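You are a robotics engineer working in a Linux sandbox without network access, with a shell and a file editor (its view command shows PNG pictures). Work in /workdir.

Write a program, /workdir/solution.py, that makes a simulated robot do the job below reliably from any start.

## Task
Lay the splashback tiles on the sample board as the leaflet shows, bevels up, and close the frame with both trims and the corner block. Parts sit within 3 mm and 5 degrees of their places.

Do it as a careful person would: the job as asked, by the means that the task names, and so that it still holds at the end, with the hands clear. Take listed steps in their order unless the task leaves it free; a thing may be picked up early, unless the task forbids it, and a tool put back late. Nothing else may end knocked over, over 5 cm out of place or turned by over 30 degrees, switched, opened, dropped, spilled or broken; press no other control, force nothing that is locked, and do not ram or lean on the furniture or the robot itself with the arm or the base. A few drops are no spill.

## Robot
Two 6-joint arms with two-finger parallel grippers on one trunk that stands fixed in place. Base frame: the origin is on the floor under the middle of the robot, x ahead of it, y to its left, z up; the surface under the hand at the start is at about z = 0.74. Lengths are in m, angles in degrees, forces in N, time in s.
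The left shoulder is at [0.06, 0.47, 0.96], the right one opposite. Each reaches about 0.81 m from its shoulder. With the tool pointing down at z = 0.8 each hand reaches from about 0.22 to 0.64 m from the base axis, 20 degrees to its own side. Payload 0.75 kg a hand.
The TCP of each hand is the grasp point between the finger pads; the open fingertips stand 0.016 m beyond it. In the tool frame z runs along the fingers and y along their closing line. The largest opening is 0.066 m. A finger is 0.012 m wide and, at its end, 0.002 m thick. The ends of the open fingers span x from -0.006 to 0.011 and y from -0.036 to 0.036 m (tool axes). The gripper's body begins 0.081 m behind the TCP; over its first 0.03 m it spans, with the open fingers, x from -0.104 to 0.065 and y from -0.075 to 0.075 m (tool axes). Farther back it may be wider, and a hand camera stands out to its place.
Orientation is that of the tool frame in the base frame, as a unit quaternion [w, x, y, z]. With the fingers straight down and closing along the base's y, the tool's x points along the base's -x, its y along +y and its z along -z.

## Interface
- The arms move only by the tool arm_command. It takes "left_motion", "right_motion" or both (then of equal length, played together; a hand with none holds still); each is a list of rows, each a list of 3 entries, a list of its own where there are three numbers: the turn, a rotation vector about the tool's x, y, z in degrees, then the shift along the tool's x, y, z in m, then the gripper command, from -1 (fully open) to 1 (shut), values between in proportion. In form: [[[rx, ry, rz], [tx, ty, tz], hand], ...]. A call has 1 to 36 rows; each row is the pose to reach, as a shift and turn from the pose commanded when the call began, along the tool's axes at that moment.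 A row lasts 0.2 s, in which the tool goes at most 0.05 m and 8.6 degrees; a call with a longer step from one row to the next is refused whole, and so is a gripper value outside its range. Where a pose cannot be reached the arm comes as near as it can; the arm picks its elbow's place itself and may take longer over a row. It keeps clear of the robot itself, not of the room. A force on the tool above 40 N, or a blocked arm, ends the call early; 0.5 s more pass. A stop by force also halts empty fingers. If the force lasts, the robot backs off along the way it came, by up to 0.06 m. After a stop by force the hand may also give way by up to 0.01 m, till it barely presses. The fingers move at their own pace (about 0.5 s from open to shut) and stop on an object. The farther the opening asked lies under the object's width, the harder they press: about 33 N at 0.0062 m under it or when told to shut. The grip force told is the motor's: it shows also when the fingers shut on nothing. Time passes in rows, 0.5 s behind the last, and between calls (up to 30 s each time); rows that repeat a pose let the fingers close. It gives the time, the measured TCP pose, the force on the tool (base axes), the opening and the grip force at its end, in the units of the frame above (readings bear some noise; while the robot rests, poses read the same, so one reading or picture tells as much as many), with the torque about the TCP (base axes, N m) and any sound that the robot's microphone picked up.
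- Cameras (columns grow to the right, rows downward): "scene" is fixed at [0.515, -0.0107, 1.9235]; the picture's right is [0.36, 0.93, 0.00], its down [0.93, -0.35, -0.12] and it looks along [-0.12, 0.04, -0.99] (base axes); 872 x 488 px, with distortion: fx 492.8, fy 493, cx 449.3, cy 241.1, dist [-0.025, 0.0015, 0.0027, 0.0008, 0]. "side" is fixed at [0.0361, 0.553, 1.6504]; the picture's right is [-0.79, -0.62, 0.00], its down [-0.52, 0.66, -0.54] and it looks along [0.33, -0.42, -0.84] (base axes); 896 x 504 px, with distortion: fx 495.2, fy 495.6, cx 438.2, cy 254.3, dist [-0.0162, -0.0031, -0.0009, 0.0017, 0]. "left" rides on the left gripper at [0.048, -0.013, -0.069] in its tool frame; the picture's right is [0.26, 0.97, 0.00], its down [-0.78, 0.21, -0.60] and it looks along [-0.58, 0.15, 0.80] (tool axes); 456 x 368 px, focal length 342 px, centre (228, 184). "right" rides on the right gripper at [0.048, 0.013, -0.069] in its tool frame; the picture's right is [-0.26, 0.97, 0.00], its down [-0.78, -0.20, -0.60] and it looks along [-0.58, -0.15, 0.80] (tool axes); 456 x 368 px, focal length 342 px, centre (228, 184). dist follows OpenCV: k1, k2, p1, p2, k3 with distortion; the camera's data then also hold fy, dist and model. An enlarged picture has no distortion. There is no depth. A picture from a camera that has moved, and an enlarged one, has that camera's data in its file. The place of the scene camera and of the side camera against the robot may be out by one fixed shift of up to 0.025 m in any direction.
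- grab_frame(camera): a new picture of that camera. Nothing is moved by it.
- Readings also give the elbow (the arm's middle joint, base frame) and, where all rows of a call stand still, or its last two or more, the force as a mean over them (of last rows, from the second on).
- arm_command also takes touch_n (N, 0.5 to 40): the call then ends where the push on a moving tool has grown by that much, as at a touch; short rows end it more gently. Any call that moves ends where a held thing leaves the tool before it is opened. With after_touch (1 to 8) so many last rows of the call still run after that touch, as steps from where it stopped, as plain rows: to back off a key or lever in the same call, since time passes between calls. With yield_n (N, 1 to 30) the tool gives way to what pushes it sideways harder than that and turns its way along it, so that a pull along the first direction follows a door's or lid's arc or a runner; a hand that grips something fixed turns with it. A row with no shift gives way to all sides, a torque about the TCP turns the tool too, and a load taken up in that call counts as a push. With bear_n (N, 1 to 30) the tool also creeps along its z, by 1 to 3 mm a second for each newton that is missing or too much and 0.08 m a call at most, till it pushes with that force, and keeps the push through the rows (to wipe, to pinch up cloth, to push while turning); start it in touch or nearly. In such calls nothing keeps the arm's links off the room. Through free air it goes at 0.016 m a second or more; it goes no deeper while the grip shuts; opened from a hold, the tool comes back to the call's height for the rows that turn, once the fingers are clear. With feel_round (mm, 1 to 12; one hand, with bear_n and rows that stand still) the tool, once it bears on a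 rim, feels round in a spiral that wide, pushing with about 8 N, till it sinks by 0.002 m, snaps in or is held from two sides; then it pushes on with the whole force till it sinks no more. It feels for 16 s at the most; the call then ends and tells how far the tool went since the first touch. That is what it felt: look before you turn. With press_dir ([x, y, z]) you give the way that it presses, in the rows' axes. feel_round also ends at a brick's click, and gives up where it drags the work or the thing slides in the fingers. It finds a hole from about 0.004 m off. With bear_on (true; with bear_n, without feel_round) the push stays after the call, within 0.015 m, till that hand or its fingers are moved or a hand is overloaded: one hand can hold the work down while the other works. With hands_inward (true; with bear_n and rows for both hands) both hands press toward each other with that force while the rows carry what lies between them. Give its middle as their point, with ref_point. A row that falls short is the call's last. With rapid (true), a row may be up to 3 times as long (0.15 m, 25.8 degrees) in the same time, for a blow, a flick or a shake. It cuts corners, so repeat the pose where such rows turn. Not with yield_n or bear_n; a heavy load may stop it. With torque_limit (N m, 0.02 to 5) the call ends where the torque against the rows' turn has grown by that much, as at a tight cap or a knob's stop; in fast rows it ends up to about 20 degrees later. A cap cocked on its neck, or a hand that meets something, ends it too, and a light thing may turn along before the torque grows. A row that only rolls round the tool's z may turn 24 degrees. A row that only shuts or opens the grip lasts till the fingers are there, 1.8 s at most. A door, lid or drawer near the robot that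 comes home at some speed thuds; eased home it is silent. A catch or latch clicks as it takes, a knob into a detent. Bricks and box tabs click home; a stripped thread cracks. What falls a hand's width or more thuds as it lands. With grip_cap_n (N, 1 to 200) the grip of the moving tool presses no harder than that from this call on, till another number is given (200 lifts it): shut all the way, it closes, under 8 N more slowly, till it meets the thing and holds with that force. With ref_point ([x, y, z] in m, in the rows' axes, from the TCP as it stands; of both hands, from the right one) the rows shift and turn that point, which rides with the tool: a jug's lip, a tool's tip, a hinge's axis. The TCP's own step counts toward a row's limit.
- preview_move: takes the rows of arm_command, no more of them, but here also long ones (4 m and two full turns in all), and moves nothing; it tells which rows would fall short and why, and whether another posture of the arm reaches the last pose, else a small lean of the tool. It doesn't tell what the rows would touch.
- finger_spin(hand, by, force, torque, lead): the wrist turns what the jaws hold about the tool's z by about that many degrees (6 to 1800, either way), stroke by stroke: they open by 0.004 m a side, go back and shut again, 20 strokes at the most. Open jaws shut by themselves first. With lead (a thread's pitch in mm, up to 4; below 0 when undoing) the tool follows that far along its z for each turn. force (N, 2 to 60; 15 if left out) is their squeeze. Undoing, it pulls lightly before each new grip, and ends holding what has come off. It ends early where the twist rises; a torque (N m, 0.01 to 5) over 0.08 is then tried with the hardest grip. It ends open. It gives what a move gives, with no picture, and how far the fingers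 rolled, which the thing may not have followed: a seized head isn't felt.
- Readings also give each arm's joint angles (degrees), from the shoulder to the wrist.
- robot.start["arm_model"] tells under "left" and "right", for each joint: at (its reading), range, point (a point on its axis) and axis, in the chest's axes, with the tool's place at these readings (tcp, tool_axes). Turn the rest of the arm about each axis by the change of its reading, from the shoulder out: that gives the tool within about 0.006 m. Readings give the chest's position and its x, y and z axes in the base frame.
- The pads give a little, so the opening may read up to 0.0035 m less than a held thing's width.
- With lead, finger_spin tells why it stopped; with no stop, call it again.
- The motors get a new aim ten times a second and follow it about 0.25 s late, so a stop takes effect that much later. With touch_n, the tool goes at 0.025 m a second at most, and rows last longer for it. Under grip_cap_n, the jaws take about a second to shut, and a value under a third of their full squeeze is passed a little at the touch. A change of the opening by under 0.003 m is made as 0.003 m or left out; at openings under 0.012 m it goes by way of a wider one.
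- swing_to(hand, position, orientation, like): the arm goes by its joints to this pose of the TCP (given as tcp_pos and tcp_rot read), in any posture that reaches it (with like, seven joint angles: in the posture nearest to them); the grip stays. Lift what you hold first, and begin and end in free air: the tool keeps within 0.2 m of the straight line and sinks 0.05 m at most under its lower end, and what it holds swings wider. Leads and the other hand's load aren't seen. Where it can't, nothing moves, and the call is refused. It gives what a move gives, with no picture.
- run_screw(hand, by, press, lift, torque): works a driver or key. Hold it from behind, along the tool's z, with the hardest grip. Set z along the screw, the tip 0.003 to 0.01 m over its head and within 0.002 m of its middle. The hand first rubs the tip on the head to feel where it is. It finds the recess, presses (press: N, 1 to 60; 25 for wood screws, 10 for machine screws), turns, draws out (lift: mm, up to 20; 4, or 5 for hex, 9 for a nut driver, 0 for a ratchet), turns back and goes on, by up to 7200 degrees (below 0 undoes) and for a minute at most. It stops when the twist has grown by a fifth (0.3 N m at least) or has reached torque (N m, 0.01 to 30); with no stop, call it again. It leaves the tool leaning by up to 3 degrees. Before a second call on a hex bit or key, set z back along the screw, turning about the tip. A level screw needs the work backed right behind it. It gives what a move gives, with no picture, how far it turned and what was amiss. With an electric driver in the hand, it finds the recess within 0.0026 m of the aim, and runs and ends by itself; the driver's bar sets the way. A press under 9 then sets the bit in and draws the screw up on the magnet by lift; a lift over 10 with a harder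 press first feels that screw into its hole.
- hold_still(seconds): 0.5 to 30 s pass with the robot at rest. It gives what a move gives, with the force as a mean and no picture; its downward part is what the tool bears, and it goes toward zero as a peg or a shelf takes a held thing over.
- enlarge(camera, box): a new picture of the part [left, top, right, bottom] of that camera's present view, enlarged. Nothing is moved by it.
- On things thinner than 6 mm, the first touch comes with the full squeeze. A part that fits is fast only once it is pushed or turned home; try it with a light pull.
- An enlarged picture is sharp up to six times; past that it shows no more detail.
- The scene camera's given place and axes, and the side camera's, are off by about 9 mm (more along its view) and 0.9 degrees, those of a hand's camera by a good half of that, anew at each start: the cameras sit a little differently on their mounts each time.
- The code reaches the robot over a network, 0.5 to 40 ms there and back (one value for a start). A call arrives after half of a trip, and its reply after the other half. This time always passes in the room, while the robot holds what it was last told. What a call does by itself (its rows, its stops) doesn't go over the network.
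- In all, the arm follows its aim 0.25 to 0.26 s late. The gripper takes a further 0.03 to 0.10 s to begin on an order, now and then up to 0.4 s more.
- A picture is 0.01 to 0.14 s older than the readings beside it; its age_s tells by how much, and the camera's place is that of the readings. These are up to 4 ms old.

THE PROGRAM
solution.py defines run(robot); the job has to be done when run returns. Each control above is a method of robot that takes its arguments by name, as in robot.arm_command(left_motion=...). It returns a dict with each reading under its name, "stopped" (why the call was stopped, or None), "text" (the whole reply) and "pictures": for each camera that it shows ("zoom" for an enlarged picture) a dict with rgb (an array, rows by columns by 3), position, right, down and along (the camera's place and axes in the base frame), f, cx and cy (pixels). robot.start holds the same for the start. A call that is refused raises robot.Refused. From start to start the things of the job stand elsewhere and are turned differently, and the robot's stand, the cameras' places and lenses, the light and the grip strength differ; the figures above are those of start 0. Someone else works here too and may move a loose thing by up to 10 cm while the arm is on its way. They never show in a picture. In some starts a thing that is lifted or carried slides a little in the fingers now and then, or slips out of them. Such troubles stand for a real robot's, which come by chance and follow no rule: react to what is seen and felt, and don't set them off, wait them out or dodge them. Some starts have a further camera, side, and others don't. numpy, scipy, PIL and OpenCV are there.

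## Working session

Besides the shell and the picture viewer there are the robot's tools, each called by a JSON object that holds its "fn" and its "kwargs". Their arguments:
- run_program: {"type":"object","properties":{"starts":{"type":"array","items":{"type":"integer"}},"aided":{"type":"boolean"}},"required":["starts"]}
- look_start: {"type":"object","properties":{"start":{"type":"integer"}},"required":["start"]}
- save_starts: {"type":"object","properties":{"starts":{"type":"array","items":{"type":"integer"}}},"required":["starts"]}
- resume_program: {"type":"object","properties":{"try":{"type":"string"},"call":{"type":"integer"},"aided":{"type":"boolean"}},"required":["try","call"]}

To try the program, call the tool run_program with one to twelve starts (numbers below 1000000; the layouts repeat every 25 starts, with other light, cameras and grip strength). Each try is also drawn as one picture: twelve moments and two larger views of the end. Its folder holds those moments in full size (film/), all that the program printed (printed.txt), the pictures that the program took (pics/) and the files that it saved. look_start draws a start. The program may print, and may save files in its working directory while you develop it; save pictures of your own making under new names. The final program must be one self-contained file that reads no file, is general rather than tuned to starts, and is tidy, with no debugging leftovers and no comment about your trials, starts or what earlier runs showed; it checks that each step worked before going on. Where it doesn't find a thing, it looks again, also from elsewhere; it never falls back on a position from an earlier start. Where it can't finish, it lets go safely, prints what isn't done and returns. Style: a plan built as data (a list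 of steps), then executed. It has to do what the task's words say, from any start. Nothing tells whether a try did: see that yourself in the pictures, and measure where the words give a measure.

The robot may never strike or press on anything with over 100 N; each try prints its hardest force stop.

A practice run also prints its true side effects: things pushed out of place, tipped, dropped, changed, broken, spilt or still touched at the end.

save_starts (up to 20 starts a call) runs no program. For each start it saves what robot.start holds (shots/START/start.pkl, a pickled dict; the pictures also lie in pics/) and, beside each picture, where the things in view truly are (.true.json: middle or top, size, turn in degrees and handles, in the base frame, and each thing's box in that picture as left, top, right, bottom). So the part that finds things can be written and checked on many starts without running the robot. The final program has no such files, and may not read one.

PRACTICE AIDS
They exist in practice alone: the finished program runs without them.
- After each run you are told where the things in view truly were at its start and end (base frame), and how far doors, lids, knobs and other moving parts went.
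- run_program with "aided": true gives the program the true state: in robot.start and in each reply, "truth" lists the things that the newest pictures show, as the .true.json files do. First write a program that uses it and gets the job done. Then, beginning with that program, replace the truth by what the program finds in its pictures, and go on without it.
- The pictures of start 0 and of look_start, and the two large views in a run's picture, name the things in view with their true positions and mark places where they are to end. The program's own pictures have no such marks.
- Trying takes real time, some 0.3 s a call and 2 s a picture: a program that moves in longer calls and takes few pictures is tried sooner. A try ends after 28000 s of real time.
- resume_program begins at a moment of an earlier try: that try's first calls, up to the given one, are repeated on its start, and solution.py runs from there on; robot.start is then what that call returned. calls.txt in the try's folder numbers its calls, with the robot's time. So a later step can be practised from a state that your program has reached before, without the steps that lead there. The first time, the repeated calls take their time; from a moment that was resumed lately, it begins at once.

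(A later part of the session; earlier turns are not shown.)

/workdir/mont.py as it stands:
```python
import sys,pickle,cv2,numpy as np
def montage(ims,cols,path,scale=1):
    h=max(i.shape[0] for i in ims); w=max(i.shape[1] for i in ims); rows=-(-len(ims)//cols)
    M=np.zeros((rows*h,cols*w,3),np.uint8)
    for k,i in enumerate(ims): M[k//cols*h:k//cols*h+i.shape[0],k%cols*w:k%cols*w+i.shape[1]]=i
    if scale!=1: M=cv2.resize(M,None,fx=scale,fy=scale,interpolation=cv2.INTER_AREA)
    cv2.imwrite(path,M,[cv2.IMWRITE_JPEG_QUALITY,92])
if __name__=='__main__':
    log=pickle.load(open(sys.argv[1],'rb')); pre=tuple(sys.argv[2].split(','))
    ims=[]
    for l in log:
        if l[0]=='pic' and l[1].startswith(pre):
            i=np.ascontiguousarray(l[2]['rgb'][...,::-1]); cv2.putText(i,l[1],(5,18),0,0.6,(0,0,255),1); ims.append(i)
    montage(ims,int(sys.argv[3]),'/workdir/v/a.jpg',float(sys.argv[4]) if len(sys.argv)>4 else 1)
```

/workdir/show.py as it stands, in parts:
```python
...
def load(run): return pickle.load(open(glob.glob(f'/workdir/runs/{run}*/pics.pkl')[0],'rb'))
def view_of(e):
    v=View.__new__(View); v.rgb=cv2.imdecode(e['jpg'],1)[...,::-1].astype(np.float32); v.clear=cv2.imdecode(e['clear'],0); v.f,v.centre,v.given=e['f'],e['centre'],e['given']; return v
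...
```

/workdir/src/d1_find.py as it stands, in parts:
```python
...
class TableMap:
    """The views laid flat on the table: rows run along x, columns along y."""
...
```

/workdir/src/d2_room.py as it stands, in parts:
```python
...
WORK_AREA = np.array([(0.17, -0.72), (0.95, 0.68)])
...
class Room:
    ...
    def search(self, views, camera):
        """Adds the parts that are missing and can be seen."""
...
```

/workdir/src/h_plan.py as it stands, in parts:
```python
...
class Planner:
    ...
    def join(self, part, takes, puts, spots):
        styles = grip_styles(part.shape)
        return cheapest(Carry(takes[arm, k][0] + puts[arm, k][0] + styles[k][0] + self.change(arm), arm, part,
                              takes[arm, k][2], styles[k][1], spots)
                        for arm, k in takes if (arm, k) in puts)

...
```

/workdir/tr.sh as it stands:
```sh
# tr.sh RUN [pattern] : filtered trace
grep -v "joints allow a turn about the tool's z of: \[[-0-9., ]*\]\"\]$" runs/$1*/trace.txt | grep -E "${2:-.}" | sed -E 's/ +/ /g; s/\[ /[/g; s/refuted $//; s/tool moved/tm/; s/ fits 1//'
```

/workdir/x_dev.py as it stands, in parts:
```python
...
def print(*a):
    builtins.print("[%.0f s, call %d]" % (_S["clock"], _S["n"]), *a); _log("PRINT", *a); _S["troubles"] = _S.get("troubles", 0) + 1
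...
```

View /workdir/v/a.jpg

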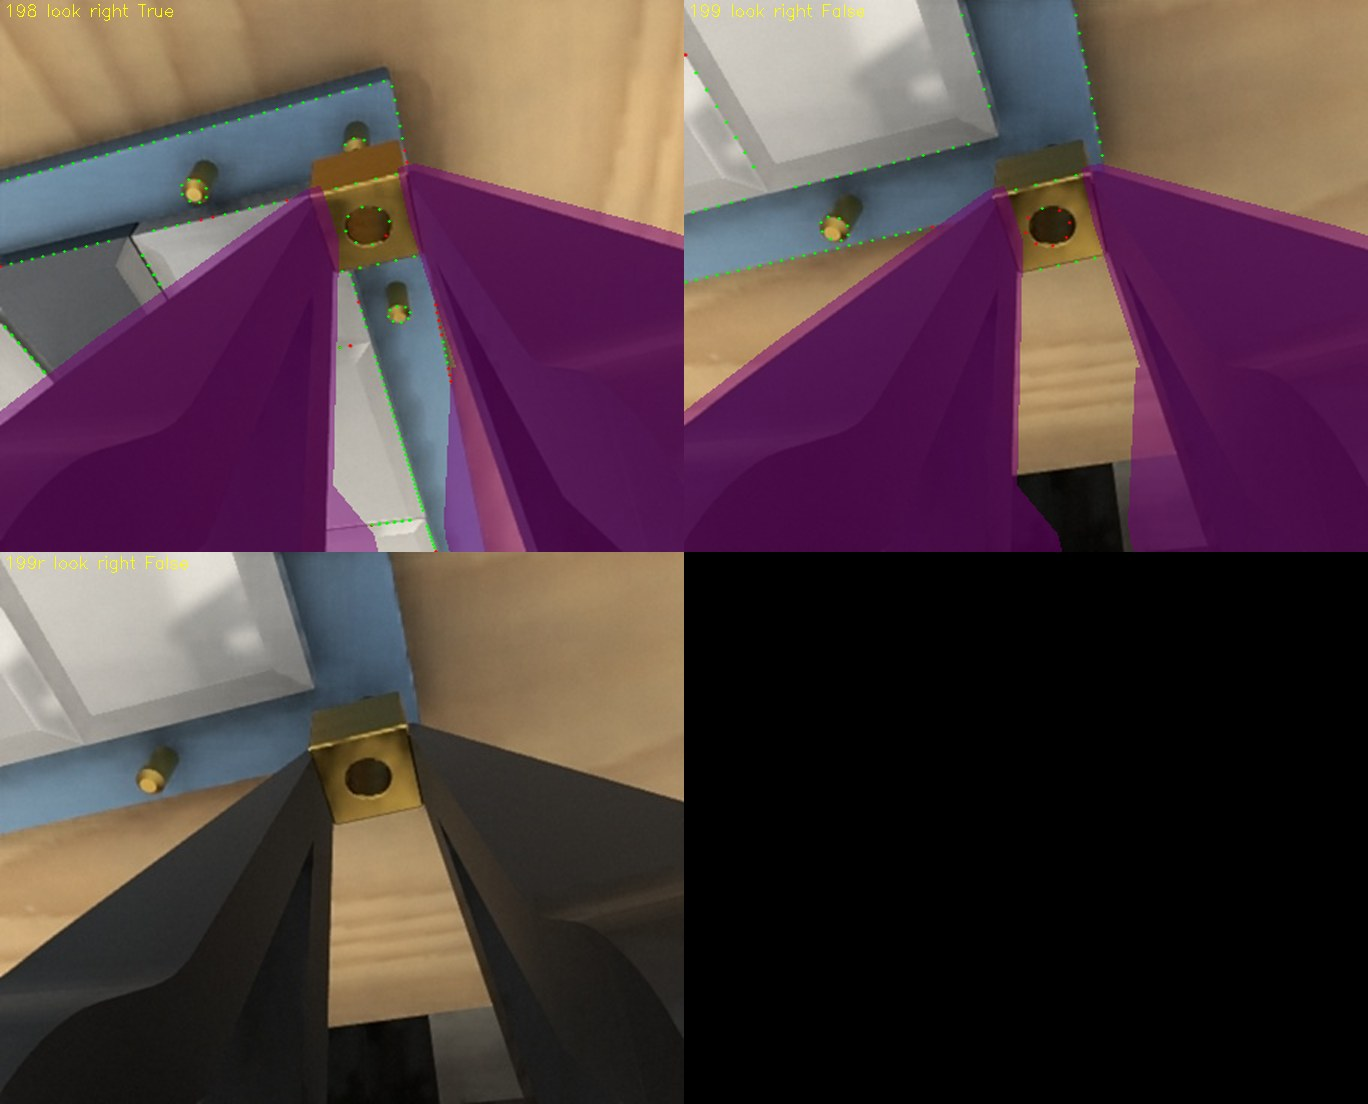

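View /workdir/v/b.jpg

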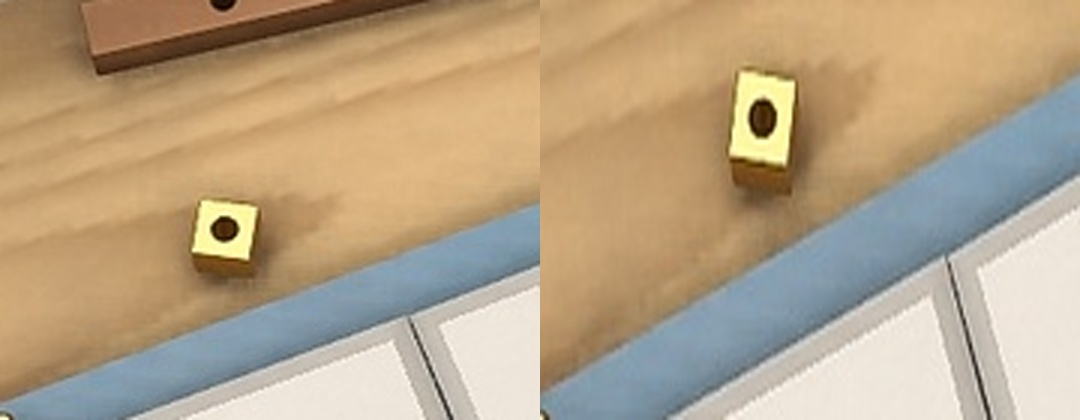

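```bash
cd /workdir && cat > sm.py <<'EOF'
# one line per step: moves and where the newest tile ended
import sys,re,glob
for d in sorted(glob.glob('runs/%s*/trace.txt'%sys.argv[1])):
    print('==',d); line=''; seen={}
    for l in open(d):
        w=l.split()
        if 'DO (' in l:
            if line: print(line)
            line='%4.0f %s:'%(float(w[0]),re.sub(r"the |tile |in |row |place |[\[\]'(),]",'',l[l.index('DO')+3:].strip())[:28])
        elif 'CARRY' in l: line+=' C%s%s'%(w[3][0],re.search(r'tilt (\d+)',l).group(1))
        elif 'PUSH' in l: line+=' P%s'%w[3][0]
        elif 'BEAR_ON' in l: line+=' B%s'%w[3][0]+('' if '[0. 0. 0.]' in l else 'drag')
        elif 'bear_on:' in l: line+='(%s)'%w[-1]
        elif 'thread:' in l or ('set_down:' in l and 'False' in l): line+=' %s%s'%(w[2][0],w[-1][0])
        elif 'PRINT' in l: line+=' !['+' '.join(w[3:])[:70]+']'
        elif 'survey:' in l:
            now=dict(x.split(':') for x in l[l.index('laid:')+5:].split())
            for k,v in now.items():
                a=[float(x) for x in re.split('[,/]',v)]
                if k not in seen or max(abs(p-q) for p,q in zip(a,seen[k]))>0.45: line+=' %s:%.1f,%.1f'%(k,a[0],a[1])+('/%.0f'%a[2] if abs(a[2])>1 else ''); seen[k]=a
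            if 'missing []' not in l: line+=' '+re.search(r'missing \[.*?\]',l).group(0)
    print(line)
EOF
python3 sm.py 021 | cut -c1-420
```

```text
== runs/021_start12/trace.txt
   0 prepare :
  71 lay black 1 1: Cl0 0:-15.7,-1.3 Pl 0:0.9,-0.7 Pl 0:0.8,0.8
 133 lay black 1 2: Cl12 ![Trouble: the left arm was stopped: stopped in row 1 (left hand): the f] Cl12 ![Trouble: the left arm was stopped: stopped in row 36 (left hand): the ] ![While letting go: the black tile is not held.] Cl12 1:-14.0,-0.0 Pl 1:0.6,0.9
 230 lay black 1 3: Cr22 2:-15.3,-3.1 Pr 2:0.8,-1.8 Pr 2:0.5,-0.2
 295 check black 1 1:
 295 lay half 2 1: Cr43 Pl Pl 3:-9.7,-0.3/2 Pl 3:1.2,-1.0 Pl 3:1.2,1.0
 399 lay grey 2 2: Cl0 4:-11.9,-1.5 Pl 4:1.2,-1.1 Pr 4:1.1,1.3
 460 lay grey 2 3: Cl12 5:-8.2,-2.6 Pr 5:1.2,-2.2 Pr 5:1.0,0.1
 525 lay half 2 4: Cr0 6:-13.2,-5.0 Pr 6:1.0,-3.6 Pr 6:1.0,-1.0 Pr 6:1.2,0.6
 604 check half 2 1:
 604 lay black 3 1: Cl35 7:-12.8,-1.9 Pl 7:1.6,-0.2
 649 lay green 3 2: Brdrag(-0.6) Cr12 8:-7.6,-2.3 Pr 8:1.3,-2.0 Pr 8:1.3,0.4
 747 lay black 3 3: Bldrag(-0.4) Cl22 Cl22 9:-10.4,-3.2 Pr 9:1.6,-2.6 Pr 9:1.4,-0.1
 858 check black 3 1:
 858 lay half 4 1: Cr0 Cl0 10:-1.0,-14.3 Pl 10:-1.2,1.4 Pl 10:0.5,0.9
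 942 lay half 4 4: Cr0 13:-2.5,6.4 Pl 13:-1.1,-2.9 Pr 13:0.7,-2.9
1002 lay grey 4 2: Cl0 10:0.5,1.4 11:-13.7,-3.1 Pr 10:0.5,0.5 11:1.0,-1.1 Pr 11:1.1,-0.0
1064 lay grey 4 3: Cl22 12:-8.9,-2.3 Pr 12:0.8,-2.0 Pr
1140 check black 1 1: Pr 12:1.2,-0.8 13:1.0,-0.4
1177 pin corner block on corner p: Cr0 ![Trouble: the corner block does not lie well in the fingers.] missing ['corner block'] ![Trouble: no corner block is seen.] missing ['corner block'] ![Trouble: no corner block is seen.] missing ['corner block'] ![Trouble: no corner block is seen.] missing ['corner block'] ![Trouble: no corner block is seen.] missing ['corner block'] ![Trouble: no corner block is seen.] ![Not do
```

```bash
cd /workdir && bash tr.sh 021 TEXT | cut -c1-200; cat devlib.py | head -60; cat t23.py; cat simall.sh; cat t19.py
```

```text
 145.2 82 TEXT ['stopped in row 1 (left hand): the force on the tool passed its limit at 40 N (the readings are from after the stop); the commanded pose is now the measured one']
 177.5 101 TEXT ['stopped in row 36 (left hand): the held thing left the tool; the commanded pose is now the measured one']
import glob,pickle,json,os
for _f in sorted(glob.glob('/workdir/src/*.py')): exec(compile(open(_f).read(),_f,'exec'))
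np.set_printoptions(precision=2,suppress=True,linewidth=170)
from mont import montage
def overlay(view,camera,things,reach=3,scale=1):
    im=np.ascontiguousarray(view.rgb[...,::-1]).astype(np.uint8)
    im[view.clear==0]=im[view.clear==0]//2+np.uint8([60,0,60])
    im=cv2.resize(im,None,fx=scale,fy=scale,interpolation=cv2.INTER_CUBIC)
    e=find_edges(view,camera,things,reach)
    if len(e.owner)==0: return im
    poses=np.array([t.pose for t in things]); P=np.einsum('nij,nj->ni',poses[e.owner,:3,:3],e.local)+poses[e.owner,:3,3]
    px=view.project(camera,P); miss=((px-e.pixel)*e.normal).sum(1)
    for p,m,w in zip(px,miss,e.weight):
        c=(0,255,0) if (w>0.15 and abs(m)<1.2) else (0,0,255)
        cv2.circle(im,tuple(np.int32(np.round(((p+0.5)*scale-0.5)*16)).tolist()),14,c,-1,cv2.LINE_AA,4)
    return im
def truth(s):
    th={}
    for f in glob.glob(f'/workdir/shots/{s%25}/pics/*.true.json'):
        for t in json.load(open(f))['things']: th[(t['name'],tuple(t['centre']))]=t
    return list(th.values())
class Fake:
    def __init__(s,n): s.start=pickle.load(open(f'/workdir/shots/{n%25}/start.pkl','rb'))
def restore(run,n):
    f=glob.glob(f'/workdir/runs/{run}*/state{n:04d}.pkl')[0]; J=Job(Fake(int(f.split('start')[1].split('/')[0])))
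    R=J.room; R.camera,R.leaflet,R.front,th,arms=pickle.load(open(f,'rb')); th=[Thing(*t) for t in th]; R.board,R.parts=th[0],th[1:]; R.stale=False
    for a,s in zip(J.hands.arms,arms): a.mount,a.errors,a.doubt,a.edges,a.calibrated=s; a.busy=False
    return J
from devlib import *
import sys,time
rng=np.random.default_rng(0)
V=len(sys.argv)>1 and sys.argv[1]=='v'
S={}
def note(k,v=1): S[k]=S.get(k,0)+v
def follow(self,path,opening=None,free=True):
    path=np.array(path); note('calls'); note('rows',len(path))
    over=np.maximum(JOINT_LOW-path,path-JOINT_HIGH).max(0)/DEG
    if over.max()>1.0: S.setdefault('over',[]).append((int(over.argmax()),round(over.max(),1)))
    if opening is not None: self.opening=opening; self.width=opening
    if J.room.leaflet is not None and len(path):
        G=lambda q:min(J.room.headroom(apply(self.tool_at(q),J.hands.outline(self))),plate_gap(self,q,J.hands.outline(self))); h=min(G(q) for q in path); S['head']=min(S.get('head',999),round(h*1e3))
        if h<2*MM and V:
            import traceback
            print('   !! head',round(h*1e3),self.side,[f.name for f in traceback.extract_stack()[-6:-1]],'load',self.load and self.load.kind,'from',self.tool[:3,3].round(3),'to',self.tool_at(path[-1])[:3,3].round(3),'ends',[round(1e3*G(q)) for q in (self.q,path[-1])])
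    self.q=np.clip(path[-1],JOINT_LOW-DEG,JOINT_HIGH+0.6*DEG); self.aim=self.q
Arm.follow=follow; Arm.settle=lambda *a,**k:None
def fingers(self,o): self.opening=o; self.width=o+9*MM if self.load is None and o<self.width else o; note('calls')
Arm.set_fingers=fingers
def swing(self,q): self.q=self.aim=q; note('calls')
Arm.swing=swing
def look(self,arm,part=None,guesses=(),rough=False):
    note('looks')
    if part:
        part.pose=guesses[0][0]
        c=arm.tool@arm.mount; l=apply(inverse(c),part.place); px=342*l[:2]/l[2]
        if part is not arm.load and (abs(px[0])>170 or abs(px[1])>150): S.setdefault('offview',[]).append((part.kind,px.round().tolist()))
    return True
Hands.look=look; Room.refine=lambda *a:None; Hands.picture=lambda *a:None
fit_mount=lambda shots,m:(m,1.0)
import devlib; devlib.fit_mount=fit_mount
def survey(self,points=None): self.stale=False; note('surveys' if points is None else 'views')
Room.survey=survey
_carry,_push,_bear,_put=Hands.carry,Hands.push,Hands.bear_on,Hands.put
def tiltof(R): return round(np.degrees(np.arccos(min(1,-R[2,2]))))
def carry(self,plan):
    note('relay' if len(plan.spots)==1 and not plan.spots[0].pinned else 'carry'); p0=plan.part.place.copy(); _carry(self,plan)
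    if not plan.spots[0].pinned: plan.part.pose=plan.part.pose@flat(*rng.normal(0,0.7*MM,2),0,rng.normal(0,0.5*DEG))
    S['maxcost']=max(S.get('maxcost',0),round(float(plan.cost),1))
    if V: print('  carry',plan.arm.side,plan.part.kind,(p0[:2]*1e3).round(),'->',(apply(inverse(J.room.board.pose),plan.part.place)[:2]*1e3).round(1),'cost %.1f'%plan.cost,'tilt',tiltof(plan.grip),'off',round(apply(plan.grip,TIP)[0]*1e3))
def push(self,tile,stroke,ahead,expected):
    note('push'); _push(self,tile,stroke,ahead,expected); tile.pose=tile.pose@flat(*rng.normal(0,0.3*MM,2),0,rng.normal(0,0.2*DEG))
    S['pushcost']=max(S.get('pushcost',0),round(float(stroke.cost),1))
    if V: print('    push',stroke.arm.side,(stroke.shift[:2]*1e3).round(1),'cost %.1f'%stroke.cost,'tilt',tiltof(stroke.start),'lean %.2f flat %.2f'%(stroke.start[:3,2]@ahead,stroke.start[:3,0]@ahead))
def bear(self,stroke):
    r=_bear(self,stroke)
    if np.abs(stroke.shift[:2]).max()>0:
        note('drag'); p=min(J.room.parts,key=lambda t:t.shape.solids[0].depth(apply(inverse(t.pose),apply(stroke.start,TIP)))*-1)
        if V: print('  drag',p.kind,p.place[:2].round(3),stroke.shift.round(3),tiltof(stroke.start))
    return r
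Hands.carry,Hands.push,Hands.bear_on=carry,push,bear
for s in [int(a) for a in sys.argv[1+V:]] or range(25):
    S.clear(); J=Job(Fake(s)); leaf,th=pickle.load(open(f'v/room{s}.pkl','rb')); th=[Thing(*t) for t in th]
    if s==16: th[-1].pose=flat(0.4,-0.55,TABLE_Z)
    R=J.room; R.leaflet,R.board,R.parts=leaf,th[0],th[1:]; R.front=min(apply(t.pose,t.shape.corners)[:,0].min() for t in th)
    t0=time.time(); ok=all(J.do(st) for st in PLAN); J.let_go()
    print(s,R.board.place[:2].round(2),ok,len(J.unfinished(SLOTS)),'t %.0f'%(time.time()-t0),S,flush=True)
(timeout 570 python3 t23.py $1 0 1 2 3 4 5 6 7 8 9 10 11 12 > v/sim_a.txt 2>&1 &) ; timeout 570 python3 t23.py $1 13 14 15 16 17 18 19 20 21 22 23 24 > v/sim_b.txt 2>&1; while pgrep -f t23.py >/dev/null; do sleep 2; done
from devlib import *
import time,sys
class Fake:
    def __init__(s,n): s.start=pickle.load(open(f'shots/{n}/start.pkl','rb'))
def pics(s):
    if s<12: return pickle.load(open(f'runs/011_start{s}/zooms.pkl','rb'))
    return [l[2] for l in pickle.load(open(f'runs/006_start{s}/log.pkl','rb')) if l[0]=='pic' and l[1][0] in 'bz']
ims=[]
for s in [int(a) for a in sys.argv[1:]] or list(range(13))+[22]:
    R=Room(Fake(s)); P=pics(s); R.photograph=lambda *a:[View(p) for p in P]; R.camera=View(P[0]).given
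    t0=time.time(); V=R.survey(); t1=time.time()
    F=fit(V,R.camera,KNOWN,R.things,{},(2,))
    tr=truth(s); T=np.array([t['centre'][:2] for t in tr]); parts=[t for t in R.parts if t.kind!='corner block']; E=np.array([t.place[:2] for t in parts])
    A=np.c_[np.eye(2),T.mean(0)-E.mean(0)]
    for _ in range(2):
        idx=[np.argmin(np.linalg.norm(T-(A@np.r_[e,1]),axis=1)) for e in E]; A,_=cv2.estimateAffinePartial2D(E,T[idx],ransacReprojThreshold=0.02)
    res=E@A[:,:2].T+A[:,2]-T[idx]
    li={n:sorted(round(float(lightness(V,R.camera,t)),2) for t,i in zip(parts,idx) if tr[i]['name']==n) for n in('black tile','grey tile')}
    print(s,len(R.parts),'t %.1f'%(t1-t0),'minshare %.2f'%min(F.share(t) for t in R.things),'blk',[round(F.share(t),2) for t in R.parts if t.kind=='corner block'],'scale %.4f res %.1f'%(np.hypot(*A[0,:2]),np.abs(res).max()*1e3),*li.values())
    G=frame(rot_z(np.arctan2(A[1,0],A[0,0])),np.r_[A[:,2],0]); G[:2,:2]=A[:,:2]
    mv=lambda p: flat(*apply(G,p[:3,3]),yaw_of(p)+np.arctan2(A[1,0],A[0,0]))
    pickle.dump((mv(R.leaflet),[(t.kind if t.kind!='grey tile' else tr[idx[parts.index(t)]]['name'],mv(t.pose)) for t in R.things]),open(f'v/room{s}.pkl','wb'))
    m=TableMap([View(p) for p in P],R.camera,(0.2,-0.7),(1.05,0.7)); i=np.ascontiguousarray(m.rgb[...,::-1]).astype(np.uint8)
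    def draw(pts,c):
        e=R.camera[:3,3]; r=pts-e; cv2.polylines(i,[np.int32(m.cells(e+r*(MAP_Z-e[2])/r[:,2:])[:,::-1]*16)],True,c,1,cv2.LINE_AA,4)
    draw(apply(R.leaflet,sheet_outline(0)),(0,0,255))
    for t in R.things: draw(apply(t.pose,t.shape.corners+UP*t.shape.solids[0].top),(255,0,0))
    ims.append(np.ascontiguousarray(i[::-1,::-1]))
montage(ims,3,'v/a.jpg',0.8)
```

```bash
cd /workdir && python3 - <<'EOF'
import sys; sys.path.insert(0,'/workdir')
from show import *
L=load('021')
ns=sorted({e['n'] for e in L if e['tag']=='survey'}); print(ns)
def tm(n):
    es=[e for e in L if e['tag']=='survey' and e['n']==n]; return TableMap([view_of(e) for e in es],es[0]['camera'],*WORK_AREA)
ims=[]
for a,b in ((ns[-8],ns[-7]),(ns[-7],ns[-6]),(ns[1],ns[2]),(ns[2],ns[3])):
    A,B=tm(a),tm(b); k=A.known&B.known
    d=np.log((A.rgb+20)/(B.rgb+20)); print(a,b,np.median(d[k],0),np.percentile(np.abs(d[k]).max(-1),[50,90,99]))
    d=np.abs(cv2.blur(d,(2,2))).max(-1)*k
    ims.append(np.uint8(np.clip(d*1200,0,255))[:260,150:550])
cv2.imwrite('v/a.jpg',cv2.resize(np.vstack([np.hstack(ims[:2]),np.hstack(ims[2:])]),None,fx=1.5,fy=1.5))
EOF
```

```text
[11, 56, 67, 77, 95, 114, 128, 140, 155, 166, 177, 186, 204, 215, 227, 239, 249, 264, 277, 288, 303, 314, 325, 341, 352, 365, 377, 386, 401, 413, 425, 445, 457, 469, 482, 487, 507, 518, 529, 538, 553, 567, 577, 588, 602, 613, 625, 640, 650, 660, 677, 688, 701, 710, 721, 730, 756, 765, 774, 783, 792]
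710 721 [-0. -0. -0.] [0.01 0.03 0.11]
721 730 [0. 0. 0.] [0.01 0.03 0.09]
56 67 [0. 0. 0.] [0.01 0.04 0.61]
67 77 [-0. -0. -0.] [0.01 0.01 0.04]
```

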